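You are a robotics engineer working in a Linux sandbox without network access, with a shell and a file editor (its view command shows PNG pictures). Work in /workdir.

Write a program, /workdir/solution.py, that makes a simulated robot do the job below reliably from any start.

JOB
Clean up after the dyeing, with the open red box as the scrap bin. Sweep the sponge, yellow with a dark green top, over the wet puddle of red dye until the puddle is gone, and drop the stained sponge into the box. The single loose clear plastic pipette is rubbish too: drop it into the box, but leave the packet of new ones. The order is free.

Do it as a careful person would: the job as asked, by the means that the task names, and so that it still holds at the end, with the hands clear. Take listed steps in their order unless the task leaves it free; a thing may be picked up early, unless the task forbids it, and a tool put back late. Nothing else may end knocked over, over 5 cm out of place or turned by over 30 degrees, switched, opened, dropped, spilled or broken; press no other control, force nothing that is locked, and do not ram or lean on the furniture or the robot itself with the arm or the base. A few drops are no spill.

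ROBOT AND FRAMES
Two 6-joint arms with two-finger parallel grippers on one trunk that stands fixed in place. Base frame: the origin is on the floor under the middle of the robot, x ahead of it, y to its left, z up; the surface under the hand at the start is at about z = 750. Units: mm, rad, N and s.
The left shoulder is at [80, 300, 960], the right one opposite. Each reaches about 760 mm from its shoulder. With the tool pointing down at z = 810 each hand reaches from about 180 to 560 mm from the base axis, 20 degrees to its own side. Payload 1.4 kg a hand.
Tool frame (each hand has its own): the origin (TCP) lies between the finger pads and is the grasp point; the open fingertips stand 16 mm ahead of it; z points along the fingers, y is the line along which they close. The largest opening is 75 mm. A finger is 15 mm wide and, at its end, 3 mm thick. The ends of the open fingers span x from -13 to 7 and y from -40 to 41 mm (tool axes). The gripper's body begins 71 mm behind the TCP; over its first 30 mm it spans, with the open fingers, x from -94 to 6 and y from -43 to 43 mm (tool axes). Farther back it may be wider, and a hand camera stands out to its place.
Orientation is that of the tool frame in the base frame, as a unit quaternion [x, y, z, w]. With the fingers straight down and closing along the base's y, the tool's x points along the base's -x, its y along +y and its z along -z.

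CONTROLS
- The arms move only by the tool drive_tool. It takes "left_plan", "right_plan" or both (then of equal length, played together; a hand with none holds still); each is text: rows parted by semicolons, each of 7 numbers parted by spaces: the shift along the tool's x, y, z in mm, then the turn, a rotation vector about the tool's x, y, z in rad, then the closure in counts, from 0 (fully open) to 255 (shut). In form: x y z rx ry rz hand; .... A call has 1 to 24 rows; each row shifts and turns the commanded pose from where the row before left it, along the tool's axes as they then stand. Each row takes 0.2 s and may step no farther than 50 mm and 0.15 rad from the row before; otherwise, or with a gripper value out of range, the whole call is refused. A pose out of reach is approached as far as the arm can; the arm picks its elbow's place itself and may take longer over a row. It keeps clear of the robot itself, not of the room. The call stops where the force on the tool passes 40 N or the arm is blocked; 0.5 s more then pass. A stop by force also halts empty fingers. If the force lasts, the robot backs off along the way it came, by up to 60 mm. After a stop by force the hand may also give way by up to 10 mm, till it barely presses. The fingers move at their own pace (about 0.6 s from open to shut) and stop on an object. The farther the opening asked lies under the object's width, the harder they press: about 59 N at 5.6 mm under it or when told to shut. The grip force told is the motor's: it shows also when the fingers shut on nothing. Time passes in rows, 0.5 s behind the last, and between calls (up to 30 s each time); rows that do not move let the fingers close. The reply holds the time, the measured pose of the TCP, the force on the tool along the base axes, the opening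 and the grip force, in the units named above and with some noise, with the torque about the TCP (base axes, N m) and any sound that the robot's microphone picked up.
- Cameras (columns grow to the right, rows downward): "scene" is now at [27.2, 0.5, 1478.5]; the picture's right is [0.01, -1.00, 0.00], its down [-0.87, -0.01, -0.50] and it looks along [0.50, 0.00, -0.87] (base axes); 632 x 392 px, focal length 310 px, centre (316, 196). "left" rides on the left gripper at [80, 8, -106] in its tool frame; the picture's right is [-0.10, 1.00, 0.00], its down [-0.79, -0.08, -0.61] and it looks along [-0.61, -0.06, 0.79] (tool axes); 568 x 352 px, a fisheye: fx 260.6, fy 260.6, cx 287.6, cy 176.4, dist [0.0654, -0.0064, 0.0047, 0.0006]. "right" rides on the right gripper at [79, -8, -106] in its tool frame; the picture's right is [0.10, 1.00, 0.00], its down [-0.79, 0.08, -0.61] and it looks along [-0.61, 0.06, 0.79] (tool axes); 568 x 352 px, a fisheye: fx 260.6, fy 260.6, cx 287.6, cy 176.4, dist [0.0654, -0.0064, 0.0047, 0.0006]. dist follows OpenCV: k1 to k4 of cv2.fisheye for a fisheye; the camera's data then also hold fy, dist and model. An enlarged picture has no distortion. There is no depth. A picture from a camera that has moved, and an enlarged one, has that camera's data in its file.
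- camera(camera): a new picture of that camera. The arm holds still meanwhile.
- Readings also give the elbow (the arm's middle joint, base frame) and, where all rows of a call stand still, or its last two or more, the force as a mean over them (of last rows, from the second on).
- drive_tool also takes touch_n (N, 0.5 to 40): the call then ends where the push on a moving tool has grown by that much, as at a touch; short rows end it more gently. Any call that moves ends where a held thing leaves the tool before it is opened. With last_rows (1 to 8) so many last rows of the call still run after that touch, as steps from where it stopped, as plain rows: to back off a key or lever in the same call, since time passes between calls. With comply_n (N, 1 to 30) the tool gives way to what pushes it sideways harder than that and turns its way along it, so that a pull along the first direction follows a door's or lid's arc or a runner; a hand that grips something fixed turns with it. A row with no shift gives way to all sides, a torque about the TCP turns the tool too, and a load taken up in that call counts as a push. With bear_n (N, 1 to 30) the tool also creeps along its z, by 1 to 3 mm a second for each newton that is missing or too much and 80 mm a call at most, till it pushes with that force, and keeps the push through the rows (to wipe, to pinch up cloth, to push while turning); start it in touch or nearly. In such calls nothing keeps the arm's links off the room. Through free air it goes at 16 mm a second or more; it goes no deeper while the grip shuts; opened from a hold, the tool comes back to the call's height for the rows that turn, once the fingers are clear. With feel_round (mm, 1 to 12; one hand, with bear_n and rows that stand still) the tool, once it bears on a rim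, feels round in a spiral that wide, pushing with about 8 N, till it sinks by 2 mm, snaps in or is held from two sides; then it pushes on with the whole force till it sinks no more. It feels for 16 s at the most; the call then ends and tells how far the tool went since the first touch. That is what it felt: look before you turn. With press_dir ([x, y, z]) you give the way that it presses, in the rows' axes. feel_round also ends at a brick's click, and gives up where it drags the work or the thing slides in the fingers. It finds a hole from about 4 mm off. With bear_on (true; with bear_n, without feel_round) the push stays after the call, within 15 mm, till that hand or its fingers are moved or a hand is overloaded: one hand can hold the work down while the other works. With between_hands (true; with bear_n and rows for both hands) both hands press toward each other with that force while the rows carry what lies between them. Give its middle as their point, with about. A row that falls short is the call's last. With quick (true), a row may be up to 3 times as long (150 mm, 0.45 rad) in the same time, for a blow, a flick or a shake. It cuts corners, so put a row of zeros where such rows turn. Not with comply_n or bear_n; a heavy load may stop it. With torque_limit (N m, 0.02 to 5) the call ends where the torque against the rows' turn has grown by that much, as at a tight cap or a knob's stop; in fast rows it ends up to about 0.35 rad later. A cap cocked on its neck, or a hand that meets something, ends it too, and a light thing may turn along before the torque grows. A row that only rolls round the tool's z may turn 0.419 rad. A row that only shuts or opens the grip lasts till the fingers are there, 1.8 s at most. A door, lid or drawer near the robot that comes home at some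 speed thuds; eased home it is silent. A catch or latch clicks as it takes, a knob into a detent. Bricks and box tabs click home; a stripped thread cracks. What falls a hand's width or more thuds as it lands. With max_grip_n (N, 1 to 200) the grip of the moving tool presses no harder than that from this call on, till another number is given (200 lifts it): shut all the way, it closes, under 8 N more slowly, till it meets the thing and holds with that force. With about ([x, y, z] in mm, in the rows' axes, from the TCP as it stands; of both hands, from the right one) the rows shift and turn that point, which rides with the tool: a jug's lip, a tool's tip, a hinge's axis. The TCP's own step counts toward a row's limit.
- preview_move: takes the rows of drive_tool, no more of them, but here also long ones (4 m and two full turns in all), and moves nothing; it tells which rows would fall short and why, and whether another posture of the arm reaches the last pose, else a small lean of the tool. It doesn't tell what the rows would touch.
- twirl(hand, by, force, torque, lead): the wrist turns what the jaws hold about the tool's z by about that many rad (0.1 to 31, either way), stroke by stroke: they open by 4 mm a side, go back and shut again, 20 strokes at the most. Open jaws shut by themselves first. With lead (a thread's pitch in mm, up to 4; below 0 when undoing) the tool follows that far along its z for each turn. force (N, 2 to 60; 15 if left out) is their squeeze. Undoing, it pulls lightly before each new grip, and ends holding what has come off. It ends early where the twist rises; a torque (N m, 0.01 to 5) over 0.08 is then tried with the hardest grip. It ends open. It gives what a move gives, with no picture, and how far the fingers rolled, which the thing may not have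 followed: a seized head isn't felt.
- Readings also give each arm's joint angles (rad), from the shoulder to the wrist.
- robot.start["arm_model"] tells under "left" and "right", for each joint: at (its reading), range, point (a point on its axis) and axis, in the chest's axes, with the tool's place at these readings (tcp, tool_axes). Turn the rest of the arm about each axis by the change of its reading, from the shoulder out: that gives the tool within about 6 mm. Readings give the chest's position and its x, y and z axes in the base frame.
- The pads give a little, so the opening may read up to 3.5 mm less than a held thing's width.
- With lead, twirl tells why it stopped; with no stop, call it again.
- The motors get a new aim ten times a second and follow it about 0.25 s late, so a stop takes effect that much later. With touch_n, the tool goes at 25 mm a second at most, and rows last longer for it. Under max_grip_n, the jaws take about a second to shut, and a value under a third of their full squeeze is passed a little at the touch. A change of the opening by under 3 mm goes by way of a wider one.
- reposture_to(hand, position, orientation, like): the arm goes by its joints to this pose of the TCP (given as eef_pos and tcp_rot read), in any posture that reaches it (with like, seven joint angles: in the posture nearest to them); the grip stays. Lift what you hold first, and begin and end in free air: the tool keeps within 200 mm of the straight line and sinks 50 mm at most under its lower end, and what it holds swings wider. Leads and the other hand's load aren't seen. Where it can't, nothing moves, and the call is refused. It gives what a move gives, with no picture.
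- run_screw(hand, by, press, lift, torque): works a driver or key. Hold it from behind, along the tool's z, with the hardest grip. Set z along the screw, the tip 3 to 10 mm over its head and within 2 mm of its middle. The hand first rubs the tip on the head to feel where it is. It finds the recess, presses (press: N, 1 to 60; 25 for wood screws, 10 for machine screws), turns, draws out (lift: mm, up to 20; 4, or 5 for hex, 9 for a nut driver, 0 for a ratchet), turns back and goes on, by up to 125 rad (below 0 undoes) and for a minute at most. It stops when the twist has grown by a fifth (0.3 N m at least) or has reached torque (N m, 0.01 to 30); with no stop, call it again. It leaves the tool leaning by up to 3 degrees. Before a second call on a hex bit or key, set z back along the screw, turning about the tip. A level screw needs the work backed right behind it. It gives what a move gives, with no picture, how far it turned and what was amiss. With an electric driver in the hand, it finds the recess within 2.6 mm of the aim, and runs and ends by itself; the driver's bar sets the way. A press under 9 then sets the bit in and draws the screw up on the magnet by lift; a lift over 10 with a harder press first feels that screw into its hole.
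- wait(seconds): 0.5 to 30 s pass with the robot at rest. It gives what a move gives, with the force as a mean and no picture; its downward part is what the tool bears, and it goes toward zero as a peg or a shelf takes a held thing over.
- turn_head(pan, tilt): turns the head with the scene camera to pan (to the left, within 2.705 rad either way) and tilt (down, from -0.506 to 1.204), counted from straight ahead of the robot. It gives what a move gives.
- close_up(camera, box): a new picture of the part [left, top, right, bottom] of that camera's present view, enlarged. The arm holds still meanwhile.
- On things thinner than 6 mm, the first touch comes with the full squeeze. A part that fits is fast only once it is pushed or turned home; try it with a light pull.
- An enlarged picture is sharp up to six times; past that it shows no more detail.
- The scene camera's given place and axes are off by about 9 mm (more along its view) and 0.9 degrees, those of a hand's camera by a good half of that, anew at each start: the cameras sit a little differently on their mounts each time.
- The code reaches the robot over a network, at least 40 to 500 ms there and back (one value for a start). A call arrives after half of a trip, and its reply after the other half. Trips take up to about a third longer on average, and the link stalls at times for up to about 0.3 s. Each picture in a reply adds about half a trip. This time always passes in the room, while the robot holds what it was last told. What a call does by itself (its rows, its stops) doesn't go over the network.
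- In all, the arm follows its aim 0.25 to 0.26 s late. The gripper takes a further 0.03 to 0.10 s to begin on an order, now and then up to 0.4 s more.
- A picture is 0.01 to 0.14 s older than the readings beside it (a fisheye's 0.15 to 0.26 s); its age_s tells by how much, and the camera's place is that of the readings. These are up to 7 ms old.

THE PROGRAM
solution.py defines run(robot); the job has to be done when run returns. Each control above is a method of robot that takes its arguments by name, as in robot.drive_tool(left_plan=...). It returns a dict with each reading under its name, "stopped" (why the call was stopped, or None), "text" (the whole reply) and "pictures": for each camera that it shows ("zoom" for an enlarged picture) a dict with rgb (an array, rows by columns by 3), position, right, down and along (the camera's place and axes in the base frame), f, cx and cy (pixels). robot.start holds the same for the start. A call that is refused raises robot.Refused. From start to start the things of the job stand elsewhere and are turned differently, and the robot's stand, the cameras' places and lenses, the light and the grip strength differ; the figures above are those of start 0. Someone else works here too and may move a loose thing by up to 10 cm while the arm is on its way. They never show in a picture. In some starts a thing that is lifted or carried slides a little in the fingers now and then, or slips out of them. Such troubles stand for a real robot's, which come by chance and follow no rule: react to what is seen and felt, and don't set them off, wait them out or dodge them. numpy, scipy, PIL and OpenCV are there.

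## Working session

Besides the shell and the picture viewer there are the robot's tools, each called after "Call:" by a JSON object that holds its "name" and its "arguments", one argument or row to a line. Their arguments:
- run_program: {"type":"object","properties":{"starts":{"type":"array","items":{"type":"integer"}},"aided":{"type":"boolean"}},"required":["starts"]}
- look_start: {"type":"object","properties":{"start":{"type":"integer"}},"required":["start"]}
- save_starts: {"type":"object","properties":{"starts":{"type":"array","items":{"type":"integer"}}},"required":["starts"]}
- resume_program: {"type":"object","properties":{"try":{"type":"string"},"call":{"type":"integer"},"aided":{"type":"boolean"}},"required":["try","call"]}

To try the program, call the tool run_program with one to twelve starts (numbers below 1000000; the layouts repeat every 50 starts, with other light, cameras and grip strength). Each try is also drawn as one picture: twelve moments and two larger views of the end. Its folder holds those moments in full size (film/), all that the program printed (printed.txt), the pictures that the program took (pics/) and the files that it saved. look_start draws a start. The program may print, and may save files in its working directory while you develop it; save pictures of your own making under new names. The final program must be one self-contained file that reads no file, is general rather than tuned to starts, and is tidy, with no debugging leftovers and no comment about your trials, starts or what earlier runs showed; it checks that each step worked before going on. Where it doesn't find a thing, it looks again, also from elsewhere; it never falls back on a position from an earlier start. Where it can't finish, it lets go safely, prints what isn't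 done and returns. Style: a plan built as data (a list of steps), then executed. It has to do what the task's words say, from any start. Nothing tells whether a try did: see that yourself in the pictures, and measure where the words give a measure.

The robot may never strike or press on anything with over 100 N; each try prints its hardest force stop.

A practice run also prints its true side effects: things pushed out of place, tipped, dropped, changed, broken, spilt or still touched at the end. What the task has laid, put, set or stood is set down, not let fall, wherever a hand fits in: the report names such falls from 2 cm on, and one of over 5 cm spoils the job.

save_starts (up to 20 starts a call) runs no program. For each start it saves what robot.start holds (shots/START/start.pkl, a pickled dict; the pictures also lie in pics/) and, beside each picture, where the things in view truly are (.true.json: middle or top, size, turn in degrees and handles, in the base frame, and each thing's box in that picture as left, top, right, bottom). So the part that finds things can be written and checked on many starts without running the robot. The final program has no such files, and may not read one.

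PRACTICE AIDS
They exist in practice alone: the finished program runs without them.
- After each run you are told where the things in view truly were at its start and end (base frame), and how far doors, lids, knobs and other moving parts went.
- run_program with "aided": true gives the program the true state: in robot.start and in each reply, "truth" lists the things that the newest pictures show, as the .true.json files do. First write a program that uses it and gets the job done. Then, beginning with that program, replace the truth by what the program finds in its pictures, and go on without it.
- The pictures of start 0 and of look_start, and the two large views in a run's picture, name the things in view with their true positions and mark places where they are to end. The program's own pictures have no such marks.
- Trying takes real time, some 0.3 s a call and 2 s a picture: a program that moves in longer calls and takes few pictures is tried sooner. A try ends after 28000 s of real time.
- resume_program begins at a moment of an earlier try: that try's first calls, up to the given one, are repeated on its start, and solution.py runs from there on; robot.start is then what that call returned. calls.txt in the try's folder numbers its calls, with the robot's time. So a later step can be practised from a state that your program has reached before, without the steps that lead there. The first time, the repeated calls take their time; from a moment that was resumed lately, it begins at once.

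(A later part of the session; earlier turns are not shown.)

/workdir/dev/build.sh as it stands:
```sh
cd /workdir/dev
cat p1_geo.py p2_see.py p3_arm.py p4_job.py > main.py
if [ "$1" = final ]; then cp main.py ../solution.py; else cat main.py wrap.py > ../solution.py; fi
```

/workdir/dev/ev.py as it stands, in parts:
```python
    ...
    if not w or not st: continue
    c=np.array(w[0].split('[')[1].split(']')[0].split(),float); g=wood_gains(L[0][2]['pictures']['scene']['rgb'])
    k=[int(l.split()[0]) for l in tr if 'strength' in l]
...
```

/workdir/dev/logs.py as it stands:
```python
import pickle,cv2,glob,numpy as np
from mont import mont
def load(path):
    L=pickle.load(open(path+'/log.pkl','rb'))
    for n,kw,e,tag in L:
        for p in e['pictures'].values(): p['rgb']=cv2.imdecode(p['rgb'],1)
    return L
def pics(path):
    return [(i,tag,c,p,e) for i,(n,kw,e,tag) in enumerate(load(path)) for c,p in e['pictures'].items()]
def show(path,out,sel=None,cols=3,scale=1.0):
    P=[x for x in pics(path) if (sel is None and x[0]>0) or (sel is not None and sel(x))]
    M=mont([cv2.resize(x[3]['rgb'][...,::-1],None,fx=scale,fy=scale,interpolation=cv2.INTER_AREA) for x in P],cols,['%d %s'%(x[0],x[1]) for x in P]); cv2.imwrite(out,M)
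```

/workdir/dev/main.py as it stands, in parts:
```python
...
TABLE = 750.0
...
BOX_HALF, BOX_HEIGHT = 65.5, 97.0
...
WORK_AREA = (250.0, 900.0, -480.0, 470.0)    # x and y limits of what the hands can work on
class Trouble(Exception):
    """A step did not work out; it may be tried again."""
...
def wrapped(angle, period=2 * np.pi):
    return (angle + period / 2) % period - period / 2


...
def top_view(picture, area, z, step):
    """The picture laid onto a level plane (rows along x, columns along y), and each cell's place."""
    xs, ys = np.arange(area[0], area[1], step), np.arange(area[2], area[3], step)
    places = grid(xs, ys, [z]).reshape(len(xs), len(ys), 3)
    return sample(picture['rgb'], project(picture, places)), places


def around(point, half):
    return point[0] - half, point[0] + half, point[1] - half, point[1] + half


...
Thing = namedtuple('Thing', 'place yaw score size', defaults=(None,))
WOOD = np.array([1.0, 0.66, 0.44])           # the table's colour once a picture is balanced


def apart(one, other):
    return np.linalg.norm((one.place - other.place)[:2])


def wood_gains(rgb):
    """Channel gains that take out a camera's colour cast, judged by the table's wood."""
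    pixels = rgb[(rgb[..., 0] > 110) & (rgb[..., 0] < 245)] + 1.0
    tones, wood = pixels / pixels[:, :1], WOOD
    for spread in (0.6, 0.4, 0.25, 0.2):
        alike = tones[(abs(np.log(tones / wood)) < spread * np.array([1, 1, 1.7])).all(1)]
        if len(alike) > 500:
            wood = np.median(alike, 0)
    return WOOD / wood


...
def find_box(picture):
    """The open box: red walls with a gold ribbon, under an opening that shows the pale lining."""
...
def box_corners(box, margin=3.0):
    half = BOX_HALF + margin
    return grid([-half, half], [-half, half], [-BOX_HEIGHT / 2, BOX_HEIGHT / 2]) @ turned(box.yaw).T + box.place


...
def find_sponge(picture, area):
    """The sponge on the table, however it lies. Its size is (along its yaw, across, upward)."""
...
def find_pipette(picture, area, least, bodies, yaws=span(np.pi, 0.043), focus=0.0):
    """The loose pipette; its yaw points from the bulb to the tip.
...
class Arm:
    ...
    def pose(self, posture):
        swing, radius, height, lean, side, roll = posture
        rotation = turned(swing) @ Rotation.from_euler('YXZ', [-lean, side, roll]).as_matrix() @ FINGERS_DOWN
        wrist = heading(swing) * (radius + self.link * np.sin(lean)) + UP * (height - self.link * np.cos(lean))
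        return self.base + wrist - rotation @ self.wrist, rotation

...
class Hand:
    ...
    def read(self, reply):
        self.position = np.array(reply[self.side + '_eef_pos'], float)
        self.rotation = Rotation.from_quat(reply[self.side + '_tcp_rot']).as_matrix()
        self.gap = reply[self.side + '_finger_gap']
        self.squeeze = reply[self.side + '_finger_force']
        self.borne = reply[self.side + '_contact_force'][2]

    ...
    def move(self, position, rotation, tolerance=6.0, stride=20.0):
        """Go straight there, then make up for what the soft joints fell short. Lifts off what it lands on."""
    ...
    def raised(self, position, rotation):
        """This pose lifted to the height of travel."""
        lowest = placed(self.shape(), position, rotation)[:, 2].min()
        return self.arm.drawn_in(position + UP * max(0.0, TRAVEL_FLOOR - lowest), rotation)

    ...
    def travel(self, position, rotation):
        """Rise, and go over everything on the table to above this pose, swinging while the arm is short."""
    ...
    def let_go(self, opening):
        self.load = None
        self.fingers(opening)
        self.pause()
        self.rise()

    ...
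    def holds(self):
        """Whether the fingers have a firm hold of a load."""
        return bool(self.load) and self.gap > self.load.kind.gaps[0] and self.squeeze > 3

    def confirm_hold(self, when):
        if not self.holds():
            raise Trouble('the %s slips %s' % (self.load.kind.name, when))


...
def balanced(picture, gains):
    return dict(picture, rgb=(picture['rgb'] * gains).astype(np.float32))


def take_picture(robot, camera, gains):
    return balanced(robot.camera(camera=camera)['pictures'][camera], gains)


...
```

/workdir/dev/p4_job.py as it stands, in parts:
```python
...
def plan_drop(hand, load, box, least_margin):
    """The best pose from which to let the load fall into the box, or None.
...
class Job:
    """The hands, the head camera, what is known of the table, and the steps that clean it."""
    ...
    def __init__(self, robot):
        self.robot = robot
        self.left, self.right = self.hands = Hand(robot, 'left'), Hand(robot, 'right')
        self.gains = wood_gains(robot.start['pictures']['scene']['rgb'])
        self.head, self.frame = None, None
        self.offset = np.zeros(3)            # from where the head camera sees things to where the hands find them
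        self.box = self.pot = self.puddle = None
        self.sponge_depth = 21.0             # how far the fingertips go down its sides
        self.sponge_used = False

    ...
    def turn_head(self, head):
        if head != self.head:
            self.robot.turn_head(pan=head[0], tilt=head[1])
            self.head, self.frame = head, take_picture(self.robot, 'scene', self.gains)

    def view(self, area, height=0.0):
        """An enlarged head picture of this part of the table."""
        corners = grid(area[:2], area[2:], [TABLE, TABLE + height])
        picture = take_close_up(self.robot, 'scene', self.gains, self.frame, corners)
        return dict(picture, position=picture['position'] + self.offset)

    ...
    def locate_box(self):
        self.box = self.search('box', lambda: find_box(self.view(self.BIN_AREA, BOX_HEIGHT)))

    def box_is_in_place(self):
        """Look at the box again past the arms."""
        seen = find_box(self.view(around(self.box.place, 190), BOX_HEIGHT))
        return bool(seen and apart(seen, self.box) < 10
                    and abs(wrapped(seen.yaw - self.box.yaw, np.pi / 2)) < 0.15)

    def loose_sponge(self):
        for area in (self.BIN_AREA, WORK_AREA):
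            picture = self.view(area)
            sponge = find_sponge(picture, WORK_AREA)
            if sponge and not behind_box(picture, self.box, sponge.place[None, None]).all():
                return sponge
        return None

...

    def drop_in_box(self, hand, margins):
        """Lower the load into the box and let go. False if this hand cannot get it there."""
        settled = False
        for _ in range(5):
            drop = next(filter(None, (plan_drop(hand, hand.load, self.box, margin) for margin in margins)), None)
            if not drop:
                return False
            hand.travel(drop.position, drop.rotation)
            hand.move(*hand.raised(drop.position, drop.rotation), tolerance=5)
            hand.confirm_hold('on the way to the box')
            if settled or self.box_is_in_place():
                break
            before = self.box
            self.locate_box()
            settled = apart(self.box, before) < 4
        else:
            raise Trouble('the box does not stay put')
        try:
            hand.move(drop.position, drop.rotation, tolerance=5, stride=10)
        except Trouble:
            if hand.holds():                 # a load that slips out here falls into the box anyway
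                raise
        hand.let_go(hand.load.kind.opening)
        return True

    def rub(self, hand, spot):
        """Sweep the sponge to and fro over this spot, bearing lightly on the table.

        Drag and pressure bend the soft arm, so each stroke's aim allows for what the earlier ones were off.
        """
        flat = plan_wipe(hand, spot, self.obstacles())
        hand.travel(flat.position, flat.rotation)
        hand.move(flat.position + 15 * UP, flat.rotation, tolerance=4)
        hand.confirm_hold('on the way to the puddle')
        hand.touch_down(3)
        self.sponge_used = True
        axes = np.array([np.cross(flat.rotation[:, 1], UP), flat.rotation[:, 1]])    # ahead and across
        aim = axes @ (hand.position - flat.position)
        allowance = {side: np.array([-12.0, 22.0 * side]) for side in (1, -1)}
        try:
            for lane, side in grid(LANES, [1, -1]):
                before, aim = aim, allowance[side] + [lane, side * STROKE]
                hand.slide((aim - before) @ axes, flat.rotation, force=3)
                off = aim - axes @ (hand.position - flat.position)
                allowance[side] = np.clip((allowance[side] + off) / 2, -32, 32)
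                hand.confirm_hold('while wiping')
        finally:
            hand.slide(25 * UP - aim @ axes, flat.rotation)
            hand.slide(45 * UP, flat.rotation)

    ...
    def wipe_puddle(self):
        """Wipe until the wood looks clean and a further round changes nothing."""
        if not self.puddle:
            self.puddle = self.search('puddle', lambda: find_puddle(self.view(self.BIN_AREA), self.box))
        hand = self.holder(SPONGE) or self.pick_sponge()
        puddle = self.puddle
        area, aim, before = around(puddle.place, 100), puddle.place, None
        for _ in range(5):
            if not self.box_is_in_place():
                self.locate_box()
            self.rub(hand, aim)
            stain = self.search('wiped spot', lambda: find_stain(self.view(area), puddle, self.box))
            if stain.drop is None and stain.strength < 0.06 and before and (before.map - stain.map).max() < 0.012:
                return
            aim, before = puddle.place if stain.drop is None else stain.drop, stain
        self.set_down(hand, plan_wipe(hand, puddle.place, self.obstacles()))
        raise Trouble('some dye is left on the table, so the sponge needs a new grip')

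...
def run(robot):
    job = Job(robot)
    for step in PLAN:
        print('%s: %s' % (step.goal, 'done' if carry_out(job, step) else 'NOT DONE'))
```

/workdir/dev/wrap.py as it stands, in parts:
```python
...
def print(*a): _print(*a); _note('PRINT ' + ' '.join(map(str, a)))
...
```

```bash
cd /workdir/dev && python - <<'EOF'
s=open('p2_see.py').read()
s=s.replace('''WOOD = np.array([1.0, 0.66, 0.44])           # the table's colour once a picture is balanced
''','''WOOD = np.array([1.0, 0.66, 0.44])           # the table's colour once a picture is balanced
STEEP_WOOD = np.array([1.0, 0.63, 0.40])     # the same from the head, which sees less of its sheen
''')
s=s.replace('''def wood_gains(rgb):''','''def wood_gains(rgb, due=WOOD):''')
s=s.replace("tones, wood = pixels / pixels[:, :1], WOOD","tones, wood = pixels / pixels[:, :1], due").replace("    return WOOD / wood","    return due / wood")
open('p2_see.py','w').write(s)
s=open('p4_job.py').read()
s=s.replace('''        self.gains = wood_gains(robot.start['pictures']['scene']['rgb'])
        self.head, self.frame = None, None
''','''        self.head = self.frame = self.gains = None
''')
s=s.replace('''            self.head, self.frame = head, take_picture(self.robot, 'scene', self.gains)
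''','''            self.head, self.frame = head, take_picture(self.robot, 'scene', 1.0)
            self.gains = wood_gains(top_view(self.frame, self.BIN_AREA, TABLE, 3.0)[0], STEEP_WOOD)
''')
old=s[s.index("    def drop_in_box(self, hand, margins):"):s.index("    def rub(self, hand, spot):")]
new='''    def lower_into_box(self, hand, drop, settled):
        """Bring the load to this pose. False if the box is seen to have moved, unless its place is settled."""
        hand.travel(drop.position, drop.rotation)
        hand.move(*hand.raised(drop.position, drop.rotation), tolerance=8)
        hand.confirm_hold('on the way to the box')
        if not (settled or self.box_is_in_place()):
            return False
        try:
            hand.move(drop.position, drop.rotation, tolerance=5, stride=10)
        except Trouble:
            if hand.holds():                 # a load that slips out here falls into the box anyway
                raise
        return settled or not hand.holds() or self.box_is_in_place()

    def drop_in_box(self, hand, margins):
        """Lower the load into the box and let go. False if this hand cannot get it there."""
        settled = False
        for _ in range(5):
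            drop = next(filter(None, (plan_drop(hand, hand.load, self.box, margin) for margin in margins)), None)
            if not drop:
                return False
            if self.lower_into_box(hand, drop, settled):
                hand.let_go(hand.load.kind.opening)
                return True
            before = self.box
            self.locate_box()
            settled = apart(self.box, before) < 4
        raise Trouble('the box does not stay put')

'''
s=s.replace(old,new)
open('p4_job.py','w').write(s)
EOF
sh build.sh; cat > t_gain4.py <<'EOF'
import sys,glob,pickle
from main import *
from multiprocessing import Pool
dec=lambda p: dict(p,rgb=cv2.imdecode(p['rgb'],1))
def f(run):
    L=pickle.load(open(run+'/log.pkl','rb'))
    Z=[(t,dec(e['pictures']['zoom'])) for n,kw,e,t in L if 'zoom' in e['pictures']]
    fr=[dec(e['pictures']['scene']) for n,kw,e,t in L if n=='camera' and 'scene' in e['pictures']]
    z=Z[0][1]; P=[p for t,p in Z if 'loose_pipette' in t]; last=[p for t,p in Z if 'loose_sponge' in t][-1]
    g=wood_gains(top_view(fr[0],Job.BIN_AREA,TABLE,3.0)[0],STEEP_WOOD)
    b=find_box(balanced(z,g)); area=Job.PIPETTE_AREAS[0]; p=balanced(P[0],g)
    r=find_pipette(p,area,0.3,[box_corners(b)]); sp=find_sponge(balanced(z,g),WORK_AREA); e=find_sponge(balanced(last,g),WORK_AREA)
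    # box seen in the whole picture taken with the load lowered into the box
    low=[find_box(balanced(x,g)) for x in fr[1:]]
    return run[8:],[b.score,r.score,sp.score,e.score if e and apart(e,b)>130 else 0,*g[1:]],[(round(x.score,2),int(apart(x,b))) if x else None for x in low]
R=Pool(2).map(f,sorted(glob.glob('../runs/02[89]_*')))
np.set_printoptions(precision=3,suppress=True,linewidth=150); print(np.percentile([r[1] for r in R],[0,5,50,95,100],axis=0))
for r in R: print(r[0],r[2])
EOF
time python t_gain4.py
```

```text
[[0.837 0.848 0.815 0.    0.877 0.821]
 [0.849 0.861 0.82  0.    0.922 0.857]
 [0.876 0.905 0.882 0.    1.018 1.024]
 [0.921 0.925 0.933 0.    1.067 1.107]
 [0.934 0.933 0.94  0.    1.187 1.311]]
028_start150 [(0.67, 1), None]
028_start151 [(0.66, 3), (0.65, 4)]
028_start152 [(0.72, 2), None]
028_start153 [(0.69, 3), None]
028_start156 [(0.78, 2), (0.64, 2)]
028_start158 [(0.81, 4), (0.66, 5)]
028_start159 [(0.67, 2), (0.72, 4), (0.66, 11)]
028_start161 [(0.79, 1), (0.66, 5)]
028_start162 [(0.76, 0), (0.7, 2), (0.67, 2)]
028_start163 [(0.72, 2), (0.62, 3)]
028_start165 [(0.8, 1), (0.61, 4)]
028_start166 [(0.76, 2), (0.74, 1), (0.61, 2)]
029_start168 [(0.81, 0), (0.67, 2)]
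029_start169 [(0.76, 2), (0.68, 30)]
029_start170 [(0.79, 1), (0.69, 4)]
029_start171 [None, (0.62, 2)]
029_start174 [(0.7, 0), (0.65, 1)]
029_start175 [(0.65, 3), (0.61, 1)]
029_start176 [(0.67, 1), (0.65, 2)]
029_start178 [(0.73, 1), (0.61, 1)]
029_start179 [(0.76, 5), None, None, None, None, None, None, None, None, None, None, None, None, None, None, None, None]
029_start181 [(0.87, 0), (0.83, 0), (0.68, 0)]
029_start182 [(0.78, 1), (0.72, 1)]
029_start185 [(0.82, 2), (0.73, 1)]
real	1m27.433s
user	2m25.448s
sys	0m20.606s
```

```bash
cd /workdir/dev && cat > t_gain5.py <<'EOF'
import sys,glob,pickle
from main import *
dec=lambda p: dict(p,rgb=cv2.imdecode(p['rgb'],1))
np.set_printoptions(precision=2,suppress=True,linewidth=150); V=[]
for run in sorted(glob.glob('../runs/029_*')):
    L=pickle.load(open(run+'/log.pkl','rb'))
    z=[dec(e['pictures']['zoom']) for n,kw,e,t in L if 'zoom' in e['pictures']][0]
    fr=[dec(e['pictures']['scene']) for n,kw,e,t in L if n=='camera' and 'scene' in e['pictures']][0]
    a,b=(top_view(p,Job.BIN_AREA,TABLE,3.0)[0] for p in (fr,z))
    print(run[8:],wood_gains(dec(L[0][2]['pictures']['scene'])['rgb'])[1:],wood_gains(a,STEEP_WOOD)[1:],wood_gains(b,STEEP_WOOD)[1:],np.median(a[40:70,100:130].reshape(-1,3),0),np.median(b[40:70,100:130].reshape(-1,3),0))
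    V.append(np.vstack([a[::-1,::-1,::-1],b[::-1,::-1,::-1]]))
cv2.imwrite('../out/m.png',np.hstack(V[:9]))
EOF
python t_gain5.py
```

```text
029_start168 [1.08 1.15] [1.02 1.04] [1.08 1.15] [174. 102.  59.] [156.  86.  48.]
029_start169 [1.08 1.12] [1.07 1.1 ] [1.1  1.16] [147.  70.  36.] [137.  62.  32.]
029_start170 [0.96 0.94] [0.88 0.82] [0.99 0.96] [131.   74.5  44. ] [103.   54.5  30. ]
029_start171 [1.01 0.95] [0.92 0.85] [0.95 0.91] [184. 101.  60.] [174.  92.  53.]
029_start174 [1.04 1.  ] [0.93 0.89] [1.04 1.01] [181. 106.  67.] [151.  80.  48.]
029_start175 [1.04 1.04] [0.97 0.96] [1.08 1.12] [199. 120.  75.] [162.  89.  53.]
029_start176 [1.04 1.06] [0.97 0.97] [1.05 1.08] [174.  97.  57.] [153.  82.  46.]
029_start178 [1.09 1.11] [1.04 1.03] [1.12 1.15] [206. 120.  74.] [175.  94.  56.]
029_start179 [1.16 1.14] [1.19 1.31] [1.13 1.23] [54. 67. 29.] [40. 52. 22.]
029_start181 [1.06 1.1 ] [1.03 1.05] [1.08 1.13] [209. 125.  76.] [197. 112.  66.]
029_start182 [1.02 1.06] [0.99 1.01] [1.05 1.1 ] [192. 120.  73.] [174. 102.  60.]
029_start185 [1.07 1.01] [1.   0.95] [1.04 1.01] [177.  93.  54.] [170.   91.5  56. ]
```

View /workdir/out/m.png

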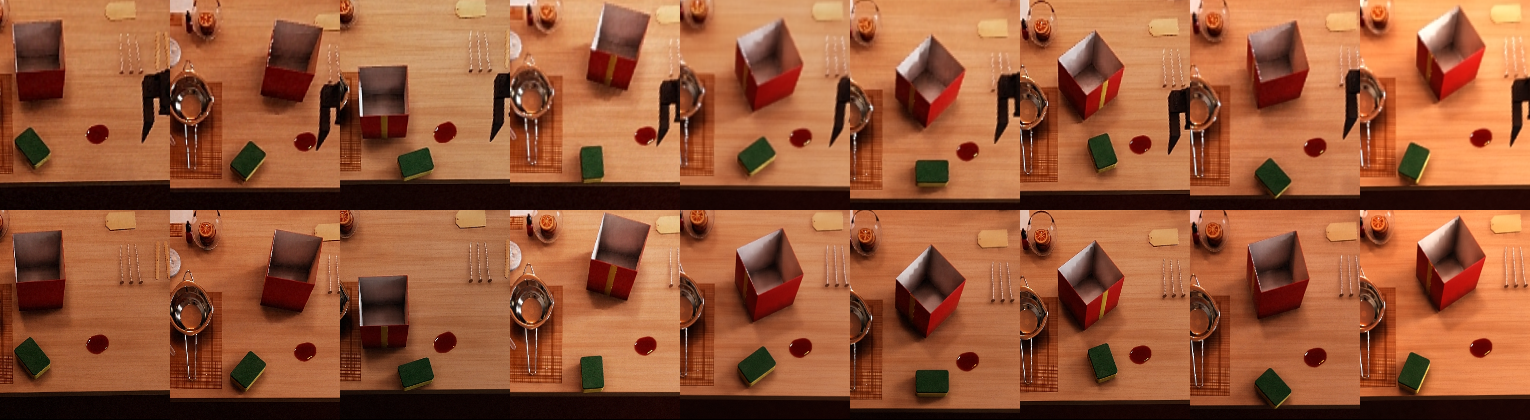

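```bash
cd /workdir/dev && python - <<'EOF'
s=open('p4_job.py').read()
s=s.replace('''        if head != self.head:
            self.robot.turn_head(pan=head[0], tilt=head[1])
            self.head, self.frame = head, take_picture(self.robot, 'scene', 1.0)
            self.gains = wood_gains(top_view(self.frame, self.BIN_AREA, TABLE, 3.0)[0], STEEP_WOOD)
''','''        """Turn the head, and balance its camera's colours on the table as it is seen from there."""
        if head != self.head:
            self.robot.turn_head(pan=head[0], tilt=head[1])
            self.head, self.frame = head, take_picture(self.robot, 'scene', self.gains)
            table, _ = top_view(self.view(self.BIN_AREA), self.BIN_AREA, TABLE, 3.0)
            self.gains = self.gains * wood_gains(table, STEEP_WOOD)
''')
s=s.replace('''        self.head = self.frame = self.gains = None
''','''        self.head, self.frame, self.gains = None, None, np.ones(3)
''')
old=s[s.index("    def box_is_in_place(self):"):s.index("    def loose_sponge(self):")]
new='''    def box_has_moved(self, if_hidden):
        """Look at the box again past the arms."""
        seen = find_box(self.view(around(self.box.place, 190), BOX_HEIGHT))
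        if not seen:
            return if_hidden
        return apart(seen, self.box) > 10 or abs(wrapped(seen.yaw - self.box.yaw, np.pi / 2)) > 0.15

'''
s=s.replace(old,new)
s=s.replace("        if not (settled or self.box_is_in_place()):\n","        if not settled and self.box_has_moved(if_hidden=True):\n")
s=s.replace("        return settled or not hand.holds() or self.box_is_in_place()\n","        return settled or not (hand.holds() and self.box_has_moved(if_hidden=False))\n")
s=s.replace("            if not self.box_is_in_place():\n","            if self.box_has_moved(if_hidden=True):\n")
open('p4_job.py','w').write(s)
EOF
grep -n "box_is_in_place" p*.py; sh build.sh; python -c "import main"; sed -i "s/wood_gains(L\[0\]\[2\]\['pictures'\]\['scene'\]\['rgb'\])/np.ones(3)/" ev.py
```

```text
(no output)
```

Call:
{"name": "run_program", "arguments": {
  "starts": [179,169,154,155,157,160,164,167,172,173],
  "aided": true
}}

```text
start 179: the program ran to its end; ended at 261 s after 156 calls; force stops 0; side effects: none; picture: runs/030_start179/film.png
truly, at the start (base frame, mm): sponge middle [409.0, -28.0, 766.0]; gift box middle [690.0, -126.0, 798.0], turned -148.0 degrees; pipette middle [544.0, 212.0, 758.0], turned 33.0 degrees; spice mould middle [475.0, 375.0, 760.0], turned -90.0 degrees; place mat middle [527.0, 249.0, 751.0], turned -90.0 degrees; square glass middle [560.0, 301.0, 780.0], turned -93.0 degrees; wooden wick holder middle [548.0, 235.0, 752.0], turned 38.0 degrees; paper cup middle [592.0, 389.0, 796.0], turned 108.0 degrees; melting pot middle [538.0, 118.0, 773.0], turned -89.0 degrees; long candle wick middle [632.0, 284.0, 757.0], turned -85.0 degrees; short candle wick middle [730.0, -304.0, 756.0], turned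 0.0 degrees; short candle wick middle [730.0, -330.0, 756.0], turned 3.0 degrees; short candle wick middle [730.0, -355.0, 756.0], turned 6.0 degrees; paper towel middle [471.0, 644.0, 751.0], its own corners [[362.0, 533.0, 754.0], [578.0, 531.0, 753.0], [580.0, 756.0, 757.0], [364.0, 758.0, 754.0]], 100% lying open; wooden wick holder middle [740.0, -415.0, 751.0], turned -2.0 degrees; taper candle middle [763.0, 197.0, 962.0], turned -90.0 degrees
truly, at the end (base frame, mm): sponge middle [705.0, -138.0, 777.0]; gift box middle [690.0, -126.0, 798.0], turned -148.0 degrees; pipette middle [697.0, -125.0, 761.0], turned -15.0 degrees; spice mould middle [476.0, 372.0, 760.0], turned -90.0 degrees; paper towel middle [471.0, 644.0, 751.0], its own corners [[362.0, 533.0, 754.0], [578.0, 531.0, 753.0], [580.0, 756.0, 757.0], [364.0, 758.0, 754.0]], 100% lying open; paper towel middle [481.0, 655.0, 750.0], its own corners [[421.0, 512.0, 750.0], [627.0, 602.0, 750.0], [541.0, 799.0, 752.0], [335.0, 709.0, 748.0]], 100% lying open; paper cup middle [593.0, 386.0, 796.0], turned 108.0 degrees; square glass middle [561.0, 298.0, 780.0], turned -92.0 degrees; fragrance bottle cap middle [618.0, 451.0, 806.0], turned -98.0 degrees; place mat middle [529.0, 246.0, 751.0], turned -90.0 degrees; fragrance bottle middle [618.0, 451.0, 780.0], turned -98.0 degrees; wooden wick holder middle [550.0, 232.0, 752.0], turned 39.0 degrees; long candle wick middle [634.0, 282.0, 757.0], turned -84.0 degrees
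find the box: done
drop the pipette into the box: done
move the hands clear: done
wipe up the puddle: done
drop the sponge into the box: done
move the hands clear: done

start 169: the program ran to its end; ended at 277 s after 166 calls; force stops 0; side effects: none; picture: runs/030_start169/film.png
truly, at the start (base frame, mm): sponge middle [421.0, -101.0, 766.0]; gift box middle [688.0, -218.0, 798.0], turned 170.0 degrees; pipette middle [544.0, 162.0, 758.0], turned 33.0 degrees; spice mould middle [475.0, 325.0, 760.0], turned -90.0 degrees; square glass middle [560.0, 251.0, 780.0], turned -93.0 degrees; place mat middle [527.0, 199.0, 751.0], turned -90.0 degrees; paper cup middle [592.0, 339.0, 796.0], turned 108.0 degrees; wooden wick holder middle [548.0, 185.0, 752.0], turned 38.0 degrees; long candle wick middle [632.0, 234.0, 757.0], turned -85.0 degrees; melting pot middle [538.0, 68.0, 773.0], turned -89.0 degrees; paper towel middle [471.0, 594.0, 751.0], its own corners [[362.0, 483.0, 754.0], [578.0, 481.0, 753.0], [580.0, 706.0, 757.0], [364.0, 708.0, 754.0]], 100% lying open; paper towel middle [481.0, 605.0, 750.0], its own corners [[421.0, 462.0, 750.0], [627.0, 552.0, 750.0], [541.0, 749.0, 752.0], [335.0, 659.0, 748.0]], 100% lying open; short candle wick middle [730.0, -405.0, 756.0], turned 6.0 degrees; leaf mould middle [758.0, 315.0, 755.0], turned -50.0 degrees; christmas mould middle [754.0, 367.0, 778.0], turned -104.0 degrees; oval dish middle [767.0, 384.0, 770.0], turned -100.0 degrees
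truly, at the end (base frame, mm): sponge middle [700.0, -208.0, 777.0]; gift box middle [688.0, -218.0, 799.0], turned 170.0 degrees; pipette middle [680.0, -216.0, 761.0], turned 39.0 degrees; spice mould middle [476.0, 328.0, 760.0], turned -90.0 degrees; paper towel middle [471.0, 594.0, 751.0], its own corners [[362.0, 483.0, 754.0], [578.0, 481.0, 753.0], [580.0, 706.0, 757.0], [364.0, 708.0, 754.0]], 100% lying open; paper towel middle [481.0, 605.0, 750.0], its own corners [[421.0, 462.0, 750.0], [627.0, 552.0, 750.0], [541.0, 749.0, 752.0], [335.0, 659.0, 748.0]], 100% lying open; paper cup middle [593.0, 341.0, 796.0], turned 108.0 degrees; fragrance bottle cap middle [618.0, 406.0, 806.0], turned -98.0 degrees; fragrance bottle middle [618.0, 406.0, 780.0], turned -98.0 degrees; square glass middle [561.0, 253.0, 780.0], turned -92.0 degrees; place mat middle [528.0, 202.0, 751.0], turned -90.0 degrees; wooden wick holder middle [550.0, 187.0, 752.0], turned 38.0 degrees; long candle wick middle [633.0, 237.0, 757.0], turned -85.0 degrees
find the box: done
drop the pipette into the box: done
move the hands clear: done
wipe up the puddle: done
drop the sponge into the box: done
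move the hands clear: done

start 154: the program ran to its end; ended at 341 s after 201 calls; force stops 0; side effects: none; picture: runs/030_start154/film.png
truly, at the start (base frame, mm): sponge middle [382.0, -43.0, 766.0]; gift box middle [566.0, -103.0, 798.0], turned 108.0 degrees; pipette middle [494.0, 212.0, 758.0], turned 33.0 degrees; spice mould middle [425.0, 375.0, 760.0], turned -90.0 degrees; square glass middle [510.0, 301.0, 780.0], turned -93.0 degrees; place mat middle [477.0, 249.0, 751.0], turned -90.0 degrees; wooden wick holder middle [498.0, 235.0, 752.0], turned 38.0 degrees; paper cup middle [542.0, 389.0, 796.0], turned 108.0 degrees; long candle wick middle [582.0, 284.0, 757.0], turned -85.0 degrees; melting pot middle [488.0, 118.0, 773.0], turned -89.0 degrees; short candle wick middle [680.0, -304.0, 756.0], turned 0.0 degrees; short candle wick middle [680.0, -330.0, 756.0], turned 3.0 degrees; short candle wick middle [680.0, -355.0, 756.0], turned 6.0 degrees; taper candle middle [713.0, 197.0, 962.0], turned -90.0 degrees; wooden wick holder middle [690.0, -415.0, 751.0], turned -2.0 degrees; leaf mould middle [708.0, 365.0, 755.0], turned -50.0 degrees
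truly, at the end (base frame, mm): sponge middle [555.0, -104.0, 778.0]; gift box middle [564.0, -101.0, 798.0], turned 107.0 degrees; pipette middle [573.0, -99.0, 761.0], turned -33.0 degrees; spice mould middle [428.0, 371.0, 760.0], turned -90.0 degrees; paper towel middle [421.0, 644.0, 751.0], its own corners [[312.0, 533.0, 754.0], [528.0, 531.0, 753.0], [530.0, 756.0, 757.0], [314.0, 758.0, 754.0]], 100% lying open; paper cup middle [544.0, 386.0, 796.0], turned 108.0 degrees; paper towel middle [431.0, 655.0, 750.0], its own corners [[371.0, 512.0, 750.0], [577.0, 602.0, 750.0], [491.0, 799.0, 752.0], [285.0, 709.0, 748.0]], 100% lying open; fragrance bottle cap middle [570.0, 450.0, 806.0], turned -98.0 degrees; square glass middle [513.0, 297.0, 780.0], turned -92.0 degrees; fragrance bottle middle [570.0, 450.0, 780.0], turned -98.0 degrees; place mat middle [481.0, 246.0, 751.0], turned -90.0 degrees; wooden wick holder middle [502.0, 231.0, 752.0], turned 38.0 degrees; long candle wick middle [585.0, 281.0, 757.0], turned -85.0 degrees; candle tin middle [650.0, -530.0, 773.0], turned -90.0 degrees; melting pot middle [492.0, 115.0, 773.0], turned -89.0 degrees; short candle wick middle [680.0, -355.0, 756.0], turned 6.0 degrees
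find the box: done
drop the pipette into the box: the pipette is not where it was
drop the pipette into the box: done
move the hands clear: done
wipe up the puddle: done
drop the sponge into the box: done
move the hands clear: done

start 155: the program ran to its end; ended at 278 s after 134 calls; force stops 0; side effects: none; picture: runs/030_start155/film.png
truly, at the start (base frame, mm): sponge middle [484.0, -45.0, 766.0]; gift box middle [632.0, -93.0, 798.0], turned 17.0 degrees; pipette middle [544.0, 262.0, 758.0], turned 33.0 degrees; place mat middle [527.0, 299.0, 751.0], turned -90.0 degrees; spice mould middle [475.0, 425.0, 760.0], turned -90.0 degrees; wooden wick holder middle [548.0, 285.0, 752.0], turned 38.0 degrees; square glass middle [560.0, 351.0, 780.0], turned -93.0 degrees; melting pot middle [538.0, 168.0, 773.0], turned -89.0 degrees; paper cup middle [592.0, 439.0, 796.0], turned 108.0 degrees; long candle wick middle [632.0, 334.0, 757.0], turned -85.0 degrees; fragrance bottle cap middle [617.0, 504.0, 806.0], turned -98.0 degrees; fragrance bottle middle [617.0, 504.0, 780.0], turned -98.0 degrees; short candle wick middle [730.0, -305.0, 756.0], turned 6.0 degrees; short candle wick middle [730.0, -280.0, 756.0], turned 3.0 degrees; short candle wick middle [730.0, -254.0, 756.0], turned 0.0 degrees; candle tin middle [700.0, -480.0, 773.0], turned -90.0 degrees
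truly, at the end (base frame, mm): sponge middle [639.0, -101.0, 777.0]; gift box middle [632.0, -93.0, 798.0], turned 17.0 degrees; pipette middle [641.0, -90.0, 761.0], turned -32.0 degrees; spice mould middle [476.0, 422.0, 760.0], turned -90.0 degrees; square glass middle [561.0, 348.0, 780.0], turned -92.0 degrees; paper cup middle [593.0, 436.0, 796.0], turned 108.0 degrees; place mat middle [529.0, 296.0, 751.0], turned -90.0 degrees; paper towel middle [471.0, 694.0, 751.0], its own corners [[362.0, 583.0, 754.0], [578.0, 581.0, 753.0], [580.0, 806.0, 757.0], [364.0, 808.0, 754.0]], 100% lying open; wooden wick holder middle [550.0, 282.0, 752.0], turned 39.0 degrees; fragrance bottle cap middle [618.0, 501.0, 806.0], turned -98.0 degrees; paper towel middle [481.0, 705.0, 750.0], its own corners [[421.0, 562.0, 750.0], [627.0, 652.0, 750.0], [541.0, 849.0, 752.0], [335.0, 759.0, 748.0]], 100% lying open; fragrance bottle middle [618.0, 501.0, 780.0], turned -98.0 degrees; long candle wick middle [634.0, 332.0, 757.0], turned -84.0 degrees; melting pot middle [541.0, 166.0, 773.0], turned -89.0 degrees
find the box: done
drop the pipette into the box: done
move the hands clear: done
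wipe up the puddle: done
drop the sponge into the box: done
move the hands clear: done

start 157: the program ran to its end; ended at 280 s after 134 calls; force stops 0; side effects: none; picture: runs/030_start157/film.png
truly, at the start (base frame, mm): sponge middle [400.0, -56.0, 766.0]; gift box middle [625.0, -119.0, 798.0], turned 33.0 degrees; pipette middle [494.0, 262.0, 758.0], turned 33.0 degrees; place mat middle [477.0, 299.0, 751.0], turned -90.0 degrees; square glass middle [510.0, 351.0, 780.0], turned -93.0 degrees; wooden wick holder middle [498.0, 285.0, 752.0], turned 38.0 degrees; spice mould middle [425.0, 425.0, 760.0], turned -90.0 degrees; melting pot middle [488.0, 168.0, 773.0], turned -89.0 degrees; paper cup middle [542.0, 439.0, 796.0], turned 108.0 degrees; long candle wick middle [582.0, 334.0, 757.0], turned -85.0 degrees; fragrance bottle cap middle [567.0, 504.0, 806.0], turned -98.0 degrees; fragrance bottle middle [567.0, 504.0, 780.0], turned -98.0 degrees; short candle wick middle [680.0, -305.0, 756.0], turned 6.0 degrees; short candle wick middle [680.0, -280.0, 756.0], turned 3.0 degrees; short candle wick middle [680.0, -254.0, 756.0], turned 0.0 degrees; taper candle middle [713.0, 247.0, 962.0], turned -90.0 degrees
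truly, at the end (base frame, mm): sponge middle [639.0, -120.0, 777.0]; gift box middle [627.0, -118.0, 799.0], turned 33.0 degrees; pipette middle [630.0, -124.0, 760.0], turned -8.0 degrees; spice mould middle [426.0, 422.0, 760.0], turned -90.0 degrees; paper cup middle [543.0, 437.0, 796.0], turned 108.0 degrees; square glass middle [511.0, 348.0, 780.0], turned -92.0 degrees; place mat middle [479.0, 297.0, 751.0], turned -90.0 degrees; fragrance bottle cap middle [568.0, 502.0, 806.0], turned -98.0 degrees; paper towel middle [421.0, 694.0, 751.0], its own corners [[312.0, 583.0, 754.0], [528.0, 581.0, 753.0], [530.0, 806.0, 757.0], [314.0, 808.0, 754.0]], 100% lying open; fragrance bottle middle [568.0, 502.0, 780.0], turned -98.0 degrees; wooden wick holder middle [501.0, 283.0, 752.0], turned 39.0 degrees; paper towel middle [431.0, 705.0, 750.0], its own corners [[371.0, 562.0, 750.0], [577.0, 652.0, 750.0], [491.0, 849.0, 752.0], [285.0, 759.0, 748.0]], 100% lying open; long candle wick middle [584.0, 332.0, 757.0], turned -84.0 degrees; melting pot middle [491.0, 167.0, 773.0], turned -89.0 degrees; candle tin middle [650.0, -480.0, 773.0], turned -90.0 degrees; candle tin middle [645.0, -570.0, 773.0], turned -90.0 degrees
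find the box: done
drop the pipette into the box: done
move the hands clear: done
wipe up the puddle: done
drop the sponge into the box: done
move the hands clear: done

start 160: the program ran to its end; ended at 200 s after 125 calls; force stops 0; side effects: none; picture: runs/030_start160/film.png
truly, at the start (base frame, mm): sponge middle [432.0, -89.0, 766.0]; gift box middle [565.0, -149.0, 798.0], turned 91.0 degrees; pipette middle [494.0, 162.0, 758.0], turned 33.0 degrees; spice mould middle [425.0, 325.0, 760.0], turned -90.0 degrees; square glass middle [510.0, 251.0, 780.0], turned -93.0 degrees; paper cup middle [542.0, 339.0, 796.0], turned 108.0 degrees; place mat middle [477.0, 199.0, 751.0], turned -90.0 degrees; wooden wick holder middle [498.0, 185.0, 752.0], turned 38.0 degrees; long candle wick middle [582.0, 234.0, 757.0], turned -85.0 degrees; melting pot middle [488.0, 68.0, 773.0], turned -89.0 degrees; short candle wick middle [680.0, -354.0, 756.0], turned 0.0 degrees; short candle wick middle [680.0, -380.0, 756.0], turned 3.0 degrees; paper towel middle [421.0, 594.0, 751.0], its own corners [[312.0, 483.0, 754.0], [528.0, 481.0, 753.0], [530.0, 706.0, 757.0], [314.0, 708.0, 754.0]], 100% lying open; paper towel middle [431.0, 605.0, 750.0], its own corners [[371.0, 462.0, 750.0], [577.0, 552.0, 750.0], [491.0, 749.0, 752.0], [285.0, 659.0, 748.0]], 100% lying open; leaf mould middle [708.0, 315.0, 755.0], turned -50.0 degrees; christmas mould middle [704.0, 367.0, 778.0], turned -104.0 degrees
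truly, at the end (base frame, mm): sponge middle [432.0, -89.0, 766.0]; gift box middle [565.0, -149.0, 798.0], turned 91.0 degrees; pipette middle [569.0, -153.0, 761.0], turned -44.0 degrees; spice mould middle [426.0, 321.0, 760.0], turned -90.0 degrees; paper towel middle [421.0, 594.0, 751.0], its own corners [[312.0, 483.0, 754.0], [528.0, 481.0, 753.0], [530.0, 706.0, 757.0], [314.0, 708.0, 754.0]], 100% lying open; paper towel middle [431.0, 605.0, 750.0], its own corners [[371.0, 462.0, 750.0], [577.0, 552.0, 750.0], [491.0, 749.0, 752.0], [285.0, 659.0, 748.0]], 100% lying open; paper cup middle [543.0, 336.0, 796.0], turned 108.0 degrees; fragrance bottle cap middle [568.0, 401.0, 806.0], turned -98.0 degrees; fragrance bottle middle [568.0, 401.0, 780.0], turned -98.0 degrees; square glass middle [511.0, 248.0, 780.0], turned -92.0 degrees; place mat middle [479.0, 196.0, 751.0], turned -90.0 degrees; wooden wick holder middle [500.0, 182.0, 752.0], turned 39.0 degrees; long candle wick middle [584.0, 231.0, 757.0], turned -84.0 degrees; short candle wick middle [680.0, -405.0, 756.0], turned 6.0 degrees; candle tin middle [650.0, -580.0, 773.0], turned -90.0 degrees; short candle wick middle [680.0, -380.0, 756.0], turned 3.0 degrees
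find the box: done
drop the pipette into the box: done
move the hands clear: done
wipe up the puddle: the sponge is not where it was
wipe up the puddle: the sponge is not where it was
wipe up the puddle: the sponge is not where it was
wipe up the puddle: the sponge is not where it was
wipe up the puddle: the sponge is not where it was
wipe up the puddle: the sponge is not where it was
wipe up the puddle: NOT DONE
drop the sponge into the box: NOT DONE
move the hands clear: done

start 164: the program ran to its end; ended at 386 s after 223 calls; force stops 0; side effects: none; picture: runs/030_start164/film.png
truly, at the start (base frame, mm): sponge middle [393.0, -5.0, 766.0]; gift box middle [662.0, -32.0, 798.0], turned -24.0 degrees; pipette middle [544.0, 262.0, 758.0], turned 33.0 degrees; place mat middle [527.0, 299.0, 751.0], turned -90.0 degrees; spice mould middle [475.0, 425.0, 760.0], turned -90.0 degrees; wooden wick holder middle [548.0, 285.0, 752.0], turned 38.0 degrees; square glass middle [560.0, 351.0, 780.0], turned -93.0 degrees; melting pot middle [538.0, 168.0, 773.0], turned -89.0 degrees; paper cup middle [592.0, 439.0, 796.0], turned 108.0 degrees; long candle wick middle [632.0, 334.0, 757.0], turned -85.0 degrees; fragrance bottle cap middle [617.0, 504.0, 806.0], turned -98.0 degrees; fragrance bottle middle [617.0, 504.0, 780.0], turned -98.0 degrees; short candle wick middle [730.0, -305.0, 756.0], turned 6.0 degrees; short candle wick middle [730.0, -280.0, 756.0], turned 3.0 degrees; short candle wick middle [730.0, -254.0, 756.0], turned 0.0 degrees; candle tin middle [700.0, -480.0, 773.0], turned -90.0 degrees
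truly, at the end (base frame, mm): sponge middle [658.0, -13.0, 785.0]; gift box middle [662.0, -32.0, 798.0], turned -24.0 degrees; pipette middle [649.0, -61.0, 798.0], turned -52.0 degrees; spice mould middle [477.0, 426.0, 760.0], turned -90.0 degrees; square glass middle [561.0, 352.0, 780.0], turned -93.0 degrees; place mat middle [530.0, 301.0, 751.0], turned -90.0 degrees; paper cup middle [594.0, 440.0, 796.0], turned 108.0 degrees; paper towel middle [471.0, 694.0, 751.0], its own corners [[362.0, 583.0, 754.0], [578.0, 581.0, 753.0], [580.0, 806.0, 757.0], [364.0, 808.0, 754.0]], 100% lying open; wooden wick holder middle [551.0, 288.0, 752.0], turned 36.0 degrees; fragrance bottle cap middle [619.0, 505.0, 806.0], turned -98.0 degrees; paper towel middle [481.0, 705.0, 750.0], its own corners [[421.0, 562.0, 750.0], [627.0, 652.0, 750.0], [541.0, 849.0, 752.0], [335.0, 759.0, 748.0]], 100% lying open; fragrance bottle middle [619.0, 505.0, 780.0], turned -98.0 degrees; long candle wick middle [634.0, 336.0, 757.0], turned -85.0 degrees; melting pot middle [541.0, 171.0, 773.0], turned -89.0 degrees
find the box: done
drop the pipette into the box: the pipette is not where it was
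drop the pipette into the box: done
move the hands clear: done
wipe up the puddle: done
drop the sponge into the box: done
move the hands clear: done

start 167: the program ran to its end; ended at 701 s after 429 calls; force stops 0; side effects: none; picture: runs/030_start167/film.png
truly, at the start (base frame, mm): sponge middle [344.0, -70.0, 766.0]; gift box middle [639.0, -62.0, 798.0], turned -47.0 degrees; pipette middle [494.0, 262.0, 758.0], turned 33.0 degrees; place mat middle [477.0, 299.0, 751.0], turned -90.0 degrees; square glass middle [510.0, 351.0, 780.0], turned -93.0 degrees; wooden wick holder middle [498.0, 285.0, 752.0], turned 38.0 degrees; spice mould middle [425.0, 425.0, 760.0], turned -90.0 degrees; melting pot middle [488.0, 168.0, 773.0], turned -89.0 degrees; paper cup middle [542.0, 439.0, 796.0], turned 108.0 degrees; long candle wick middle [582.0, 334.0, 757.0], turned -85.0 degrees; fragrance bottle cap middle [567.0, 504.0, 806.0], turned -98.0 degrees; fragrance bottle middle [567.0, 504.0, 780.0], turned -98.0 degrees; short candle wick middle [680.0, -305.0, 756.0], turned 6.0 degrees; short candle wick middle [680.0, -280.0, 756.0], turned 3.0 degrees; short candle wick middle [680.0, -254.0, 756.0], turned 0.0 degrees; taper candle middle [713.0, 247.0, 962.0], turned -90.0 degrees
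truly, at the end (base frame, mm): sponge middle [656.0, -90.0, 791.0]; gift box middle [639.0, -62.0, 798.0], turned -47.0 degrees; pipette middle [634.0, -58.0, 761.0], turned 1.0 degrees; spice mould middle [426.0, 422.0, 760.0], turned -90.0 degrees; paper cup middle [542.0, 437.0, 796.0], turned 108.0 degrees; square glass middle [511.0, 348.0, 780.0], turned -92.0 degrees; place mat middle [479.0, 296.0, 751.0], turned -90.0 degrees; fragrance bottle cap middle [567.0, 502.0, 806.0], turned -98.0 degrees; paper towel middle [421.0, 694.0, 751.0], its own corners [[312.0, 583.0, 754.0], [528.0, 581.0, 753.0], [530.0, 806.0, 757.0], [314.0, 808.0, 754.0]], 100% lying open; fragrance bottle middle [567.0, 502.0, 780.0], turned -98.0 degrees; wooden wick holder middle [500.0, 283.0, 752.0], turned 39.0 degrees; paper towel middle [431.0, 705.0, 750.0], its own corners [[371.0, 562.0, 750.0], [577.0, 652.0, 750.0], [491.0, 849.0, 752.0], [285.0, 759.0, 748.0]], 100% lying open; long candle wick middle [584.0, 332.0, 757.0], turned -84.0 degrees; melting pot middle [491.0, 167.0, 773.0], turned -89.0 degrees; candle tin middle [650.0, -480.0, 773.0], turned -90.0 degrees; candle tin middle [645.0, -570.0, 773.0], turned -90.0 degrees
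find the box: done
drop the pipette into the box: done
move the hands clear: done
wipe up the puddle: the sponge slips as it is lifted
wipe up the puddle: the sponge slips on the way to the puddle
wipe up the puddle: the sponge slips while wiping
wipe up the puddle: the sponge slips while wiping
wipe up the puddle: the hand does not come to rest over the sponge
wipe up the puddle: the hand does not come to rest over the sponge
wipe up the puddle: NOT DONE
drop the sponge into the box: the hand does not come to rest over the sponge
drop the sponge into the box: the hand does not come to rest over the sponge
drop the sponge into the box: the hand does not come to rest over the sponge
drop the sponge into the box: the hand does not come to rest over the sponge
drop the sponge into the box: done
move the hands clear: done

start 172: the program ran to its end; ended at 443 s after 214 calls; force stops 0; side effects: none; picture: runs/030_start172/film.png
truly, at the start (base frame, mm): sponge middle [577.0, -32.0, 766.0]; gift box middle [758.0, -71.0, 798.0], turned 66.0 degrees; pipette middle [594.0, 262.0, 758.0], turned 33.0 degrees; spice mould middle [525.0, 425.0, 760.0], turned -90.0 degrees; place mat middle [577.0, 299.0, 751.0], turned -90.0 degrees; wooden wick holder middle [598.0, 285.0, 752.0], turned 38.0 degrees; square glass middle [610.0, 351.0, 780.0], turned -93.0 degrees; melting pot middle [588.0, 168.0, 773.0], turned -89.0 degrees; paper cup middle [642.0, 439.0, 796.0], turned 108.0 degrees; long candle wick middle [682.0, 334.0, 757.0], turned -85.0 degrees; short candle wick middle [780.0, -305.0, 756.0], turned 6.0 degrees; short candle wick middle [780.0, -280.0, 756.0], turned 3.0 degrees; short candle wick middle [780.0, -254.0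, 756.0], turned 0.0 degrees; candle tin middle [750.0, -480.0, 773.0], turned -90.0 degrees; wooden wick holder middle [790.0, -365.0, 751.0], turned -2.0 degrees; taper candle middle [813.0, 247.0, 962.0], turned -90.0 degrees
truly, at the end (base frame, mm): sponge middle [775.0, -60.0, 790.0]; gift box middle [758.0, -71.0, 798.0], turned 66.0 degrees; pipette middle [759.0, -63.0, 761.0], turned 20.0 degrees; spice mould middle [526.0, 422.0, 760.0], turned -90.0 degrees; square glass middle [612.0, 348.0, 780.0], turned -92.0 degrees; place mat middle [580.0, 296.0, 751.0], turned -90.0 degrees; paper cup middle [643.0, 437.0, 796.0], turned 109.0 degrees; paper towel middle [521.0, 694.0, 751.0], its own corners [[412.0, 583.0, 754.0], [628.0, 581.0, 753.0], [630.0, 806.0, 757.0], [414.0, 808.0, 754.0]], 100% lying open; wooden wick holder middle [601.0, 282.0, 752.0], turned 39.0 degrees; paper towel middle [531.0, 705.0, 750.0], its own corners [[471.0, 562.0, 750.0], [677.0, 652.0, 750.0], [591.0, 849.0, 752.0], [385.0, 759.0, 748.0]], 100% lying open; fragrance bottle cap middle [668.0, 502.0, 806.0], turned -97.0 degrees; fragrance bottle middle [668.0, 502.0, 780.0], turned -97.0 degrees
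find the box: done
drop the pipette into the box: done
move the hands clear: done
wipe up the puddle: the right hand meets something on its way down
wipe up the puddle: done
drop the sponge into the box: done
move the hands clear: done

start 173: the program ran to its end; ended at 337 s after 164 calls; force stops 0; side effects: none; picture: runs/030_start173/film.png
truly, at the start (base frame, mm): sponge middle [420.0, -130.0, 766.0]; gift box middle [577.0, -74.0, 798.0], turned -1.0 degrees; pipette middle [544.0, 212.0, 758.0], turned 33.0 degrees; spice mould middle [475.0, 375.0, 760.0], turned -90.0 degrees; place mat middle [527.0, 249.0, 751.0], turned -90.0 degrees; square glass middle [560.0, 301.0, 780.0], turned -93.0 degrees; wooden wick holder middle [548.0, 235.0, 752.0], turned 38.0 degrees; paper cup middle [592.0, 389.0, 796.0], turned 108.0 degrees; melting pot middle [538.0, 118.0, 773.0], turned -89.0 degrees; long candle wick middle [632.0, 284.0, 757.0], turned -85.0 degrees; short candle wick middle [730.0, -304.0, 756.0], turned 0.0 degrees; short candle wick middle [730.0, -330.0, 756.0], turned 3.0 degrees; short candle wick middle [730.0, -355.0, 756.0], turned 6.0 degrees; paper towel middle [471.0, 644.0, 751.0], its own corners [[362.0, 533.0, 754.0], [578.0, 531.0, 753.0], [580.0, 756.0, 757.0], [364.0, 758.0, 754.0]], 100% lying open; taper candle middle [763.0, 197.0, 962.0], turned -90.0 degrees; wooden wick holder middle [740.0, -415.0, 751.0], turned -2.0 degrees
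truly, at the end (base frame, mm): sponge middle [578.0, -82.0, 777.0]; gift box middle [577.0, -74.0, 798.0], turned -1.0 degrees; pipette middle [586.0, -76.0, 760.0], turned -52.0 degrees; spice mould middle [478.0, 373.0, 760.0], turned -91.0 degrees; paper towel middle [471.0, 644.0, 751.0], its own corners [[362.0, 533.0, 754.0], [578.0, 531.0, 753.0], [580.0, 756.0, 757.0], [364.0, 758.0, 754.0]], 100% lying open; paper towel middle [481.0, 655.0, 750.0], its own corners [[421.0, 512.0, 750.0], [627.0, 602.0, 750.0], [541.0, 799.0, 752.0], [335.0, 709.0, 748.0]], 100% lying open; paper cup middle [594.0, 387.0, 796.0], turned 108.0 degrees; square glass middle [562.0, 299.0, 780.0], turned -92.0 degrees; fragrance bottle cap middle [620.0, 452.0, 806.0], turned -98.0 degrees; place mat middle [530.0, 247.0, 751.0], turned -90.0 degrees; fragrance bottle middle [620.0, 452.0, 780.0], turned -98.0 degrees; wooden wick holder middle [552.0, 232.0, 752.0], turned 35.0 degrees; long candle wick middle [635.0, 282.0, 757.0], turned -85.0 degrees
find the box: done
drop the pipette into the box: the pipette is not where it was
drop the pipette into the box: done
move the hands clear: done
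wipe up the puddle: done
drop the sponge into the box: done
move the hands clear: done
```

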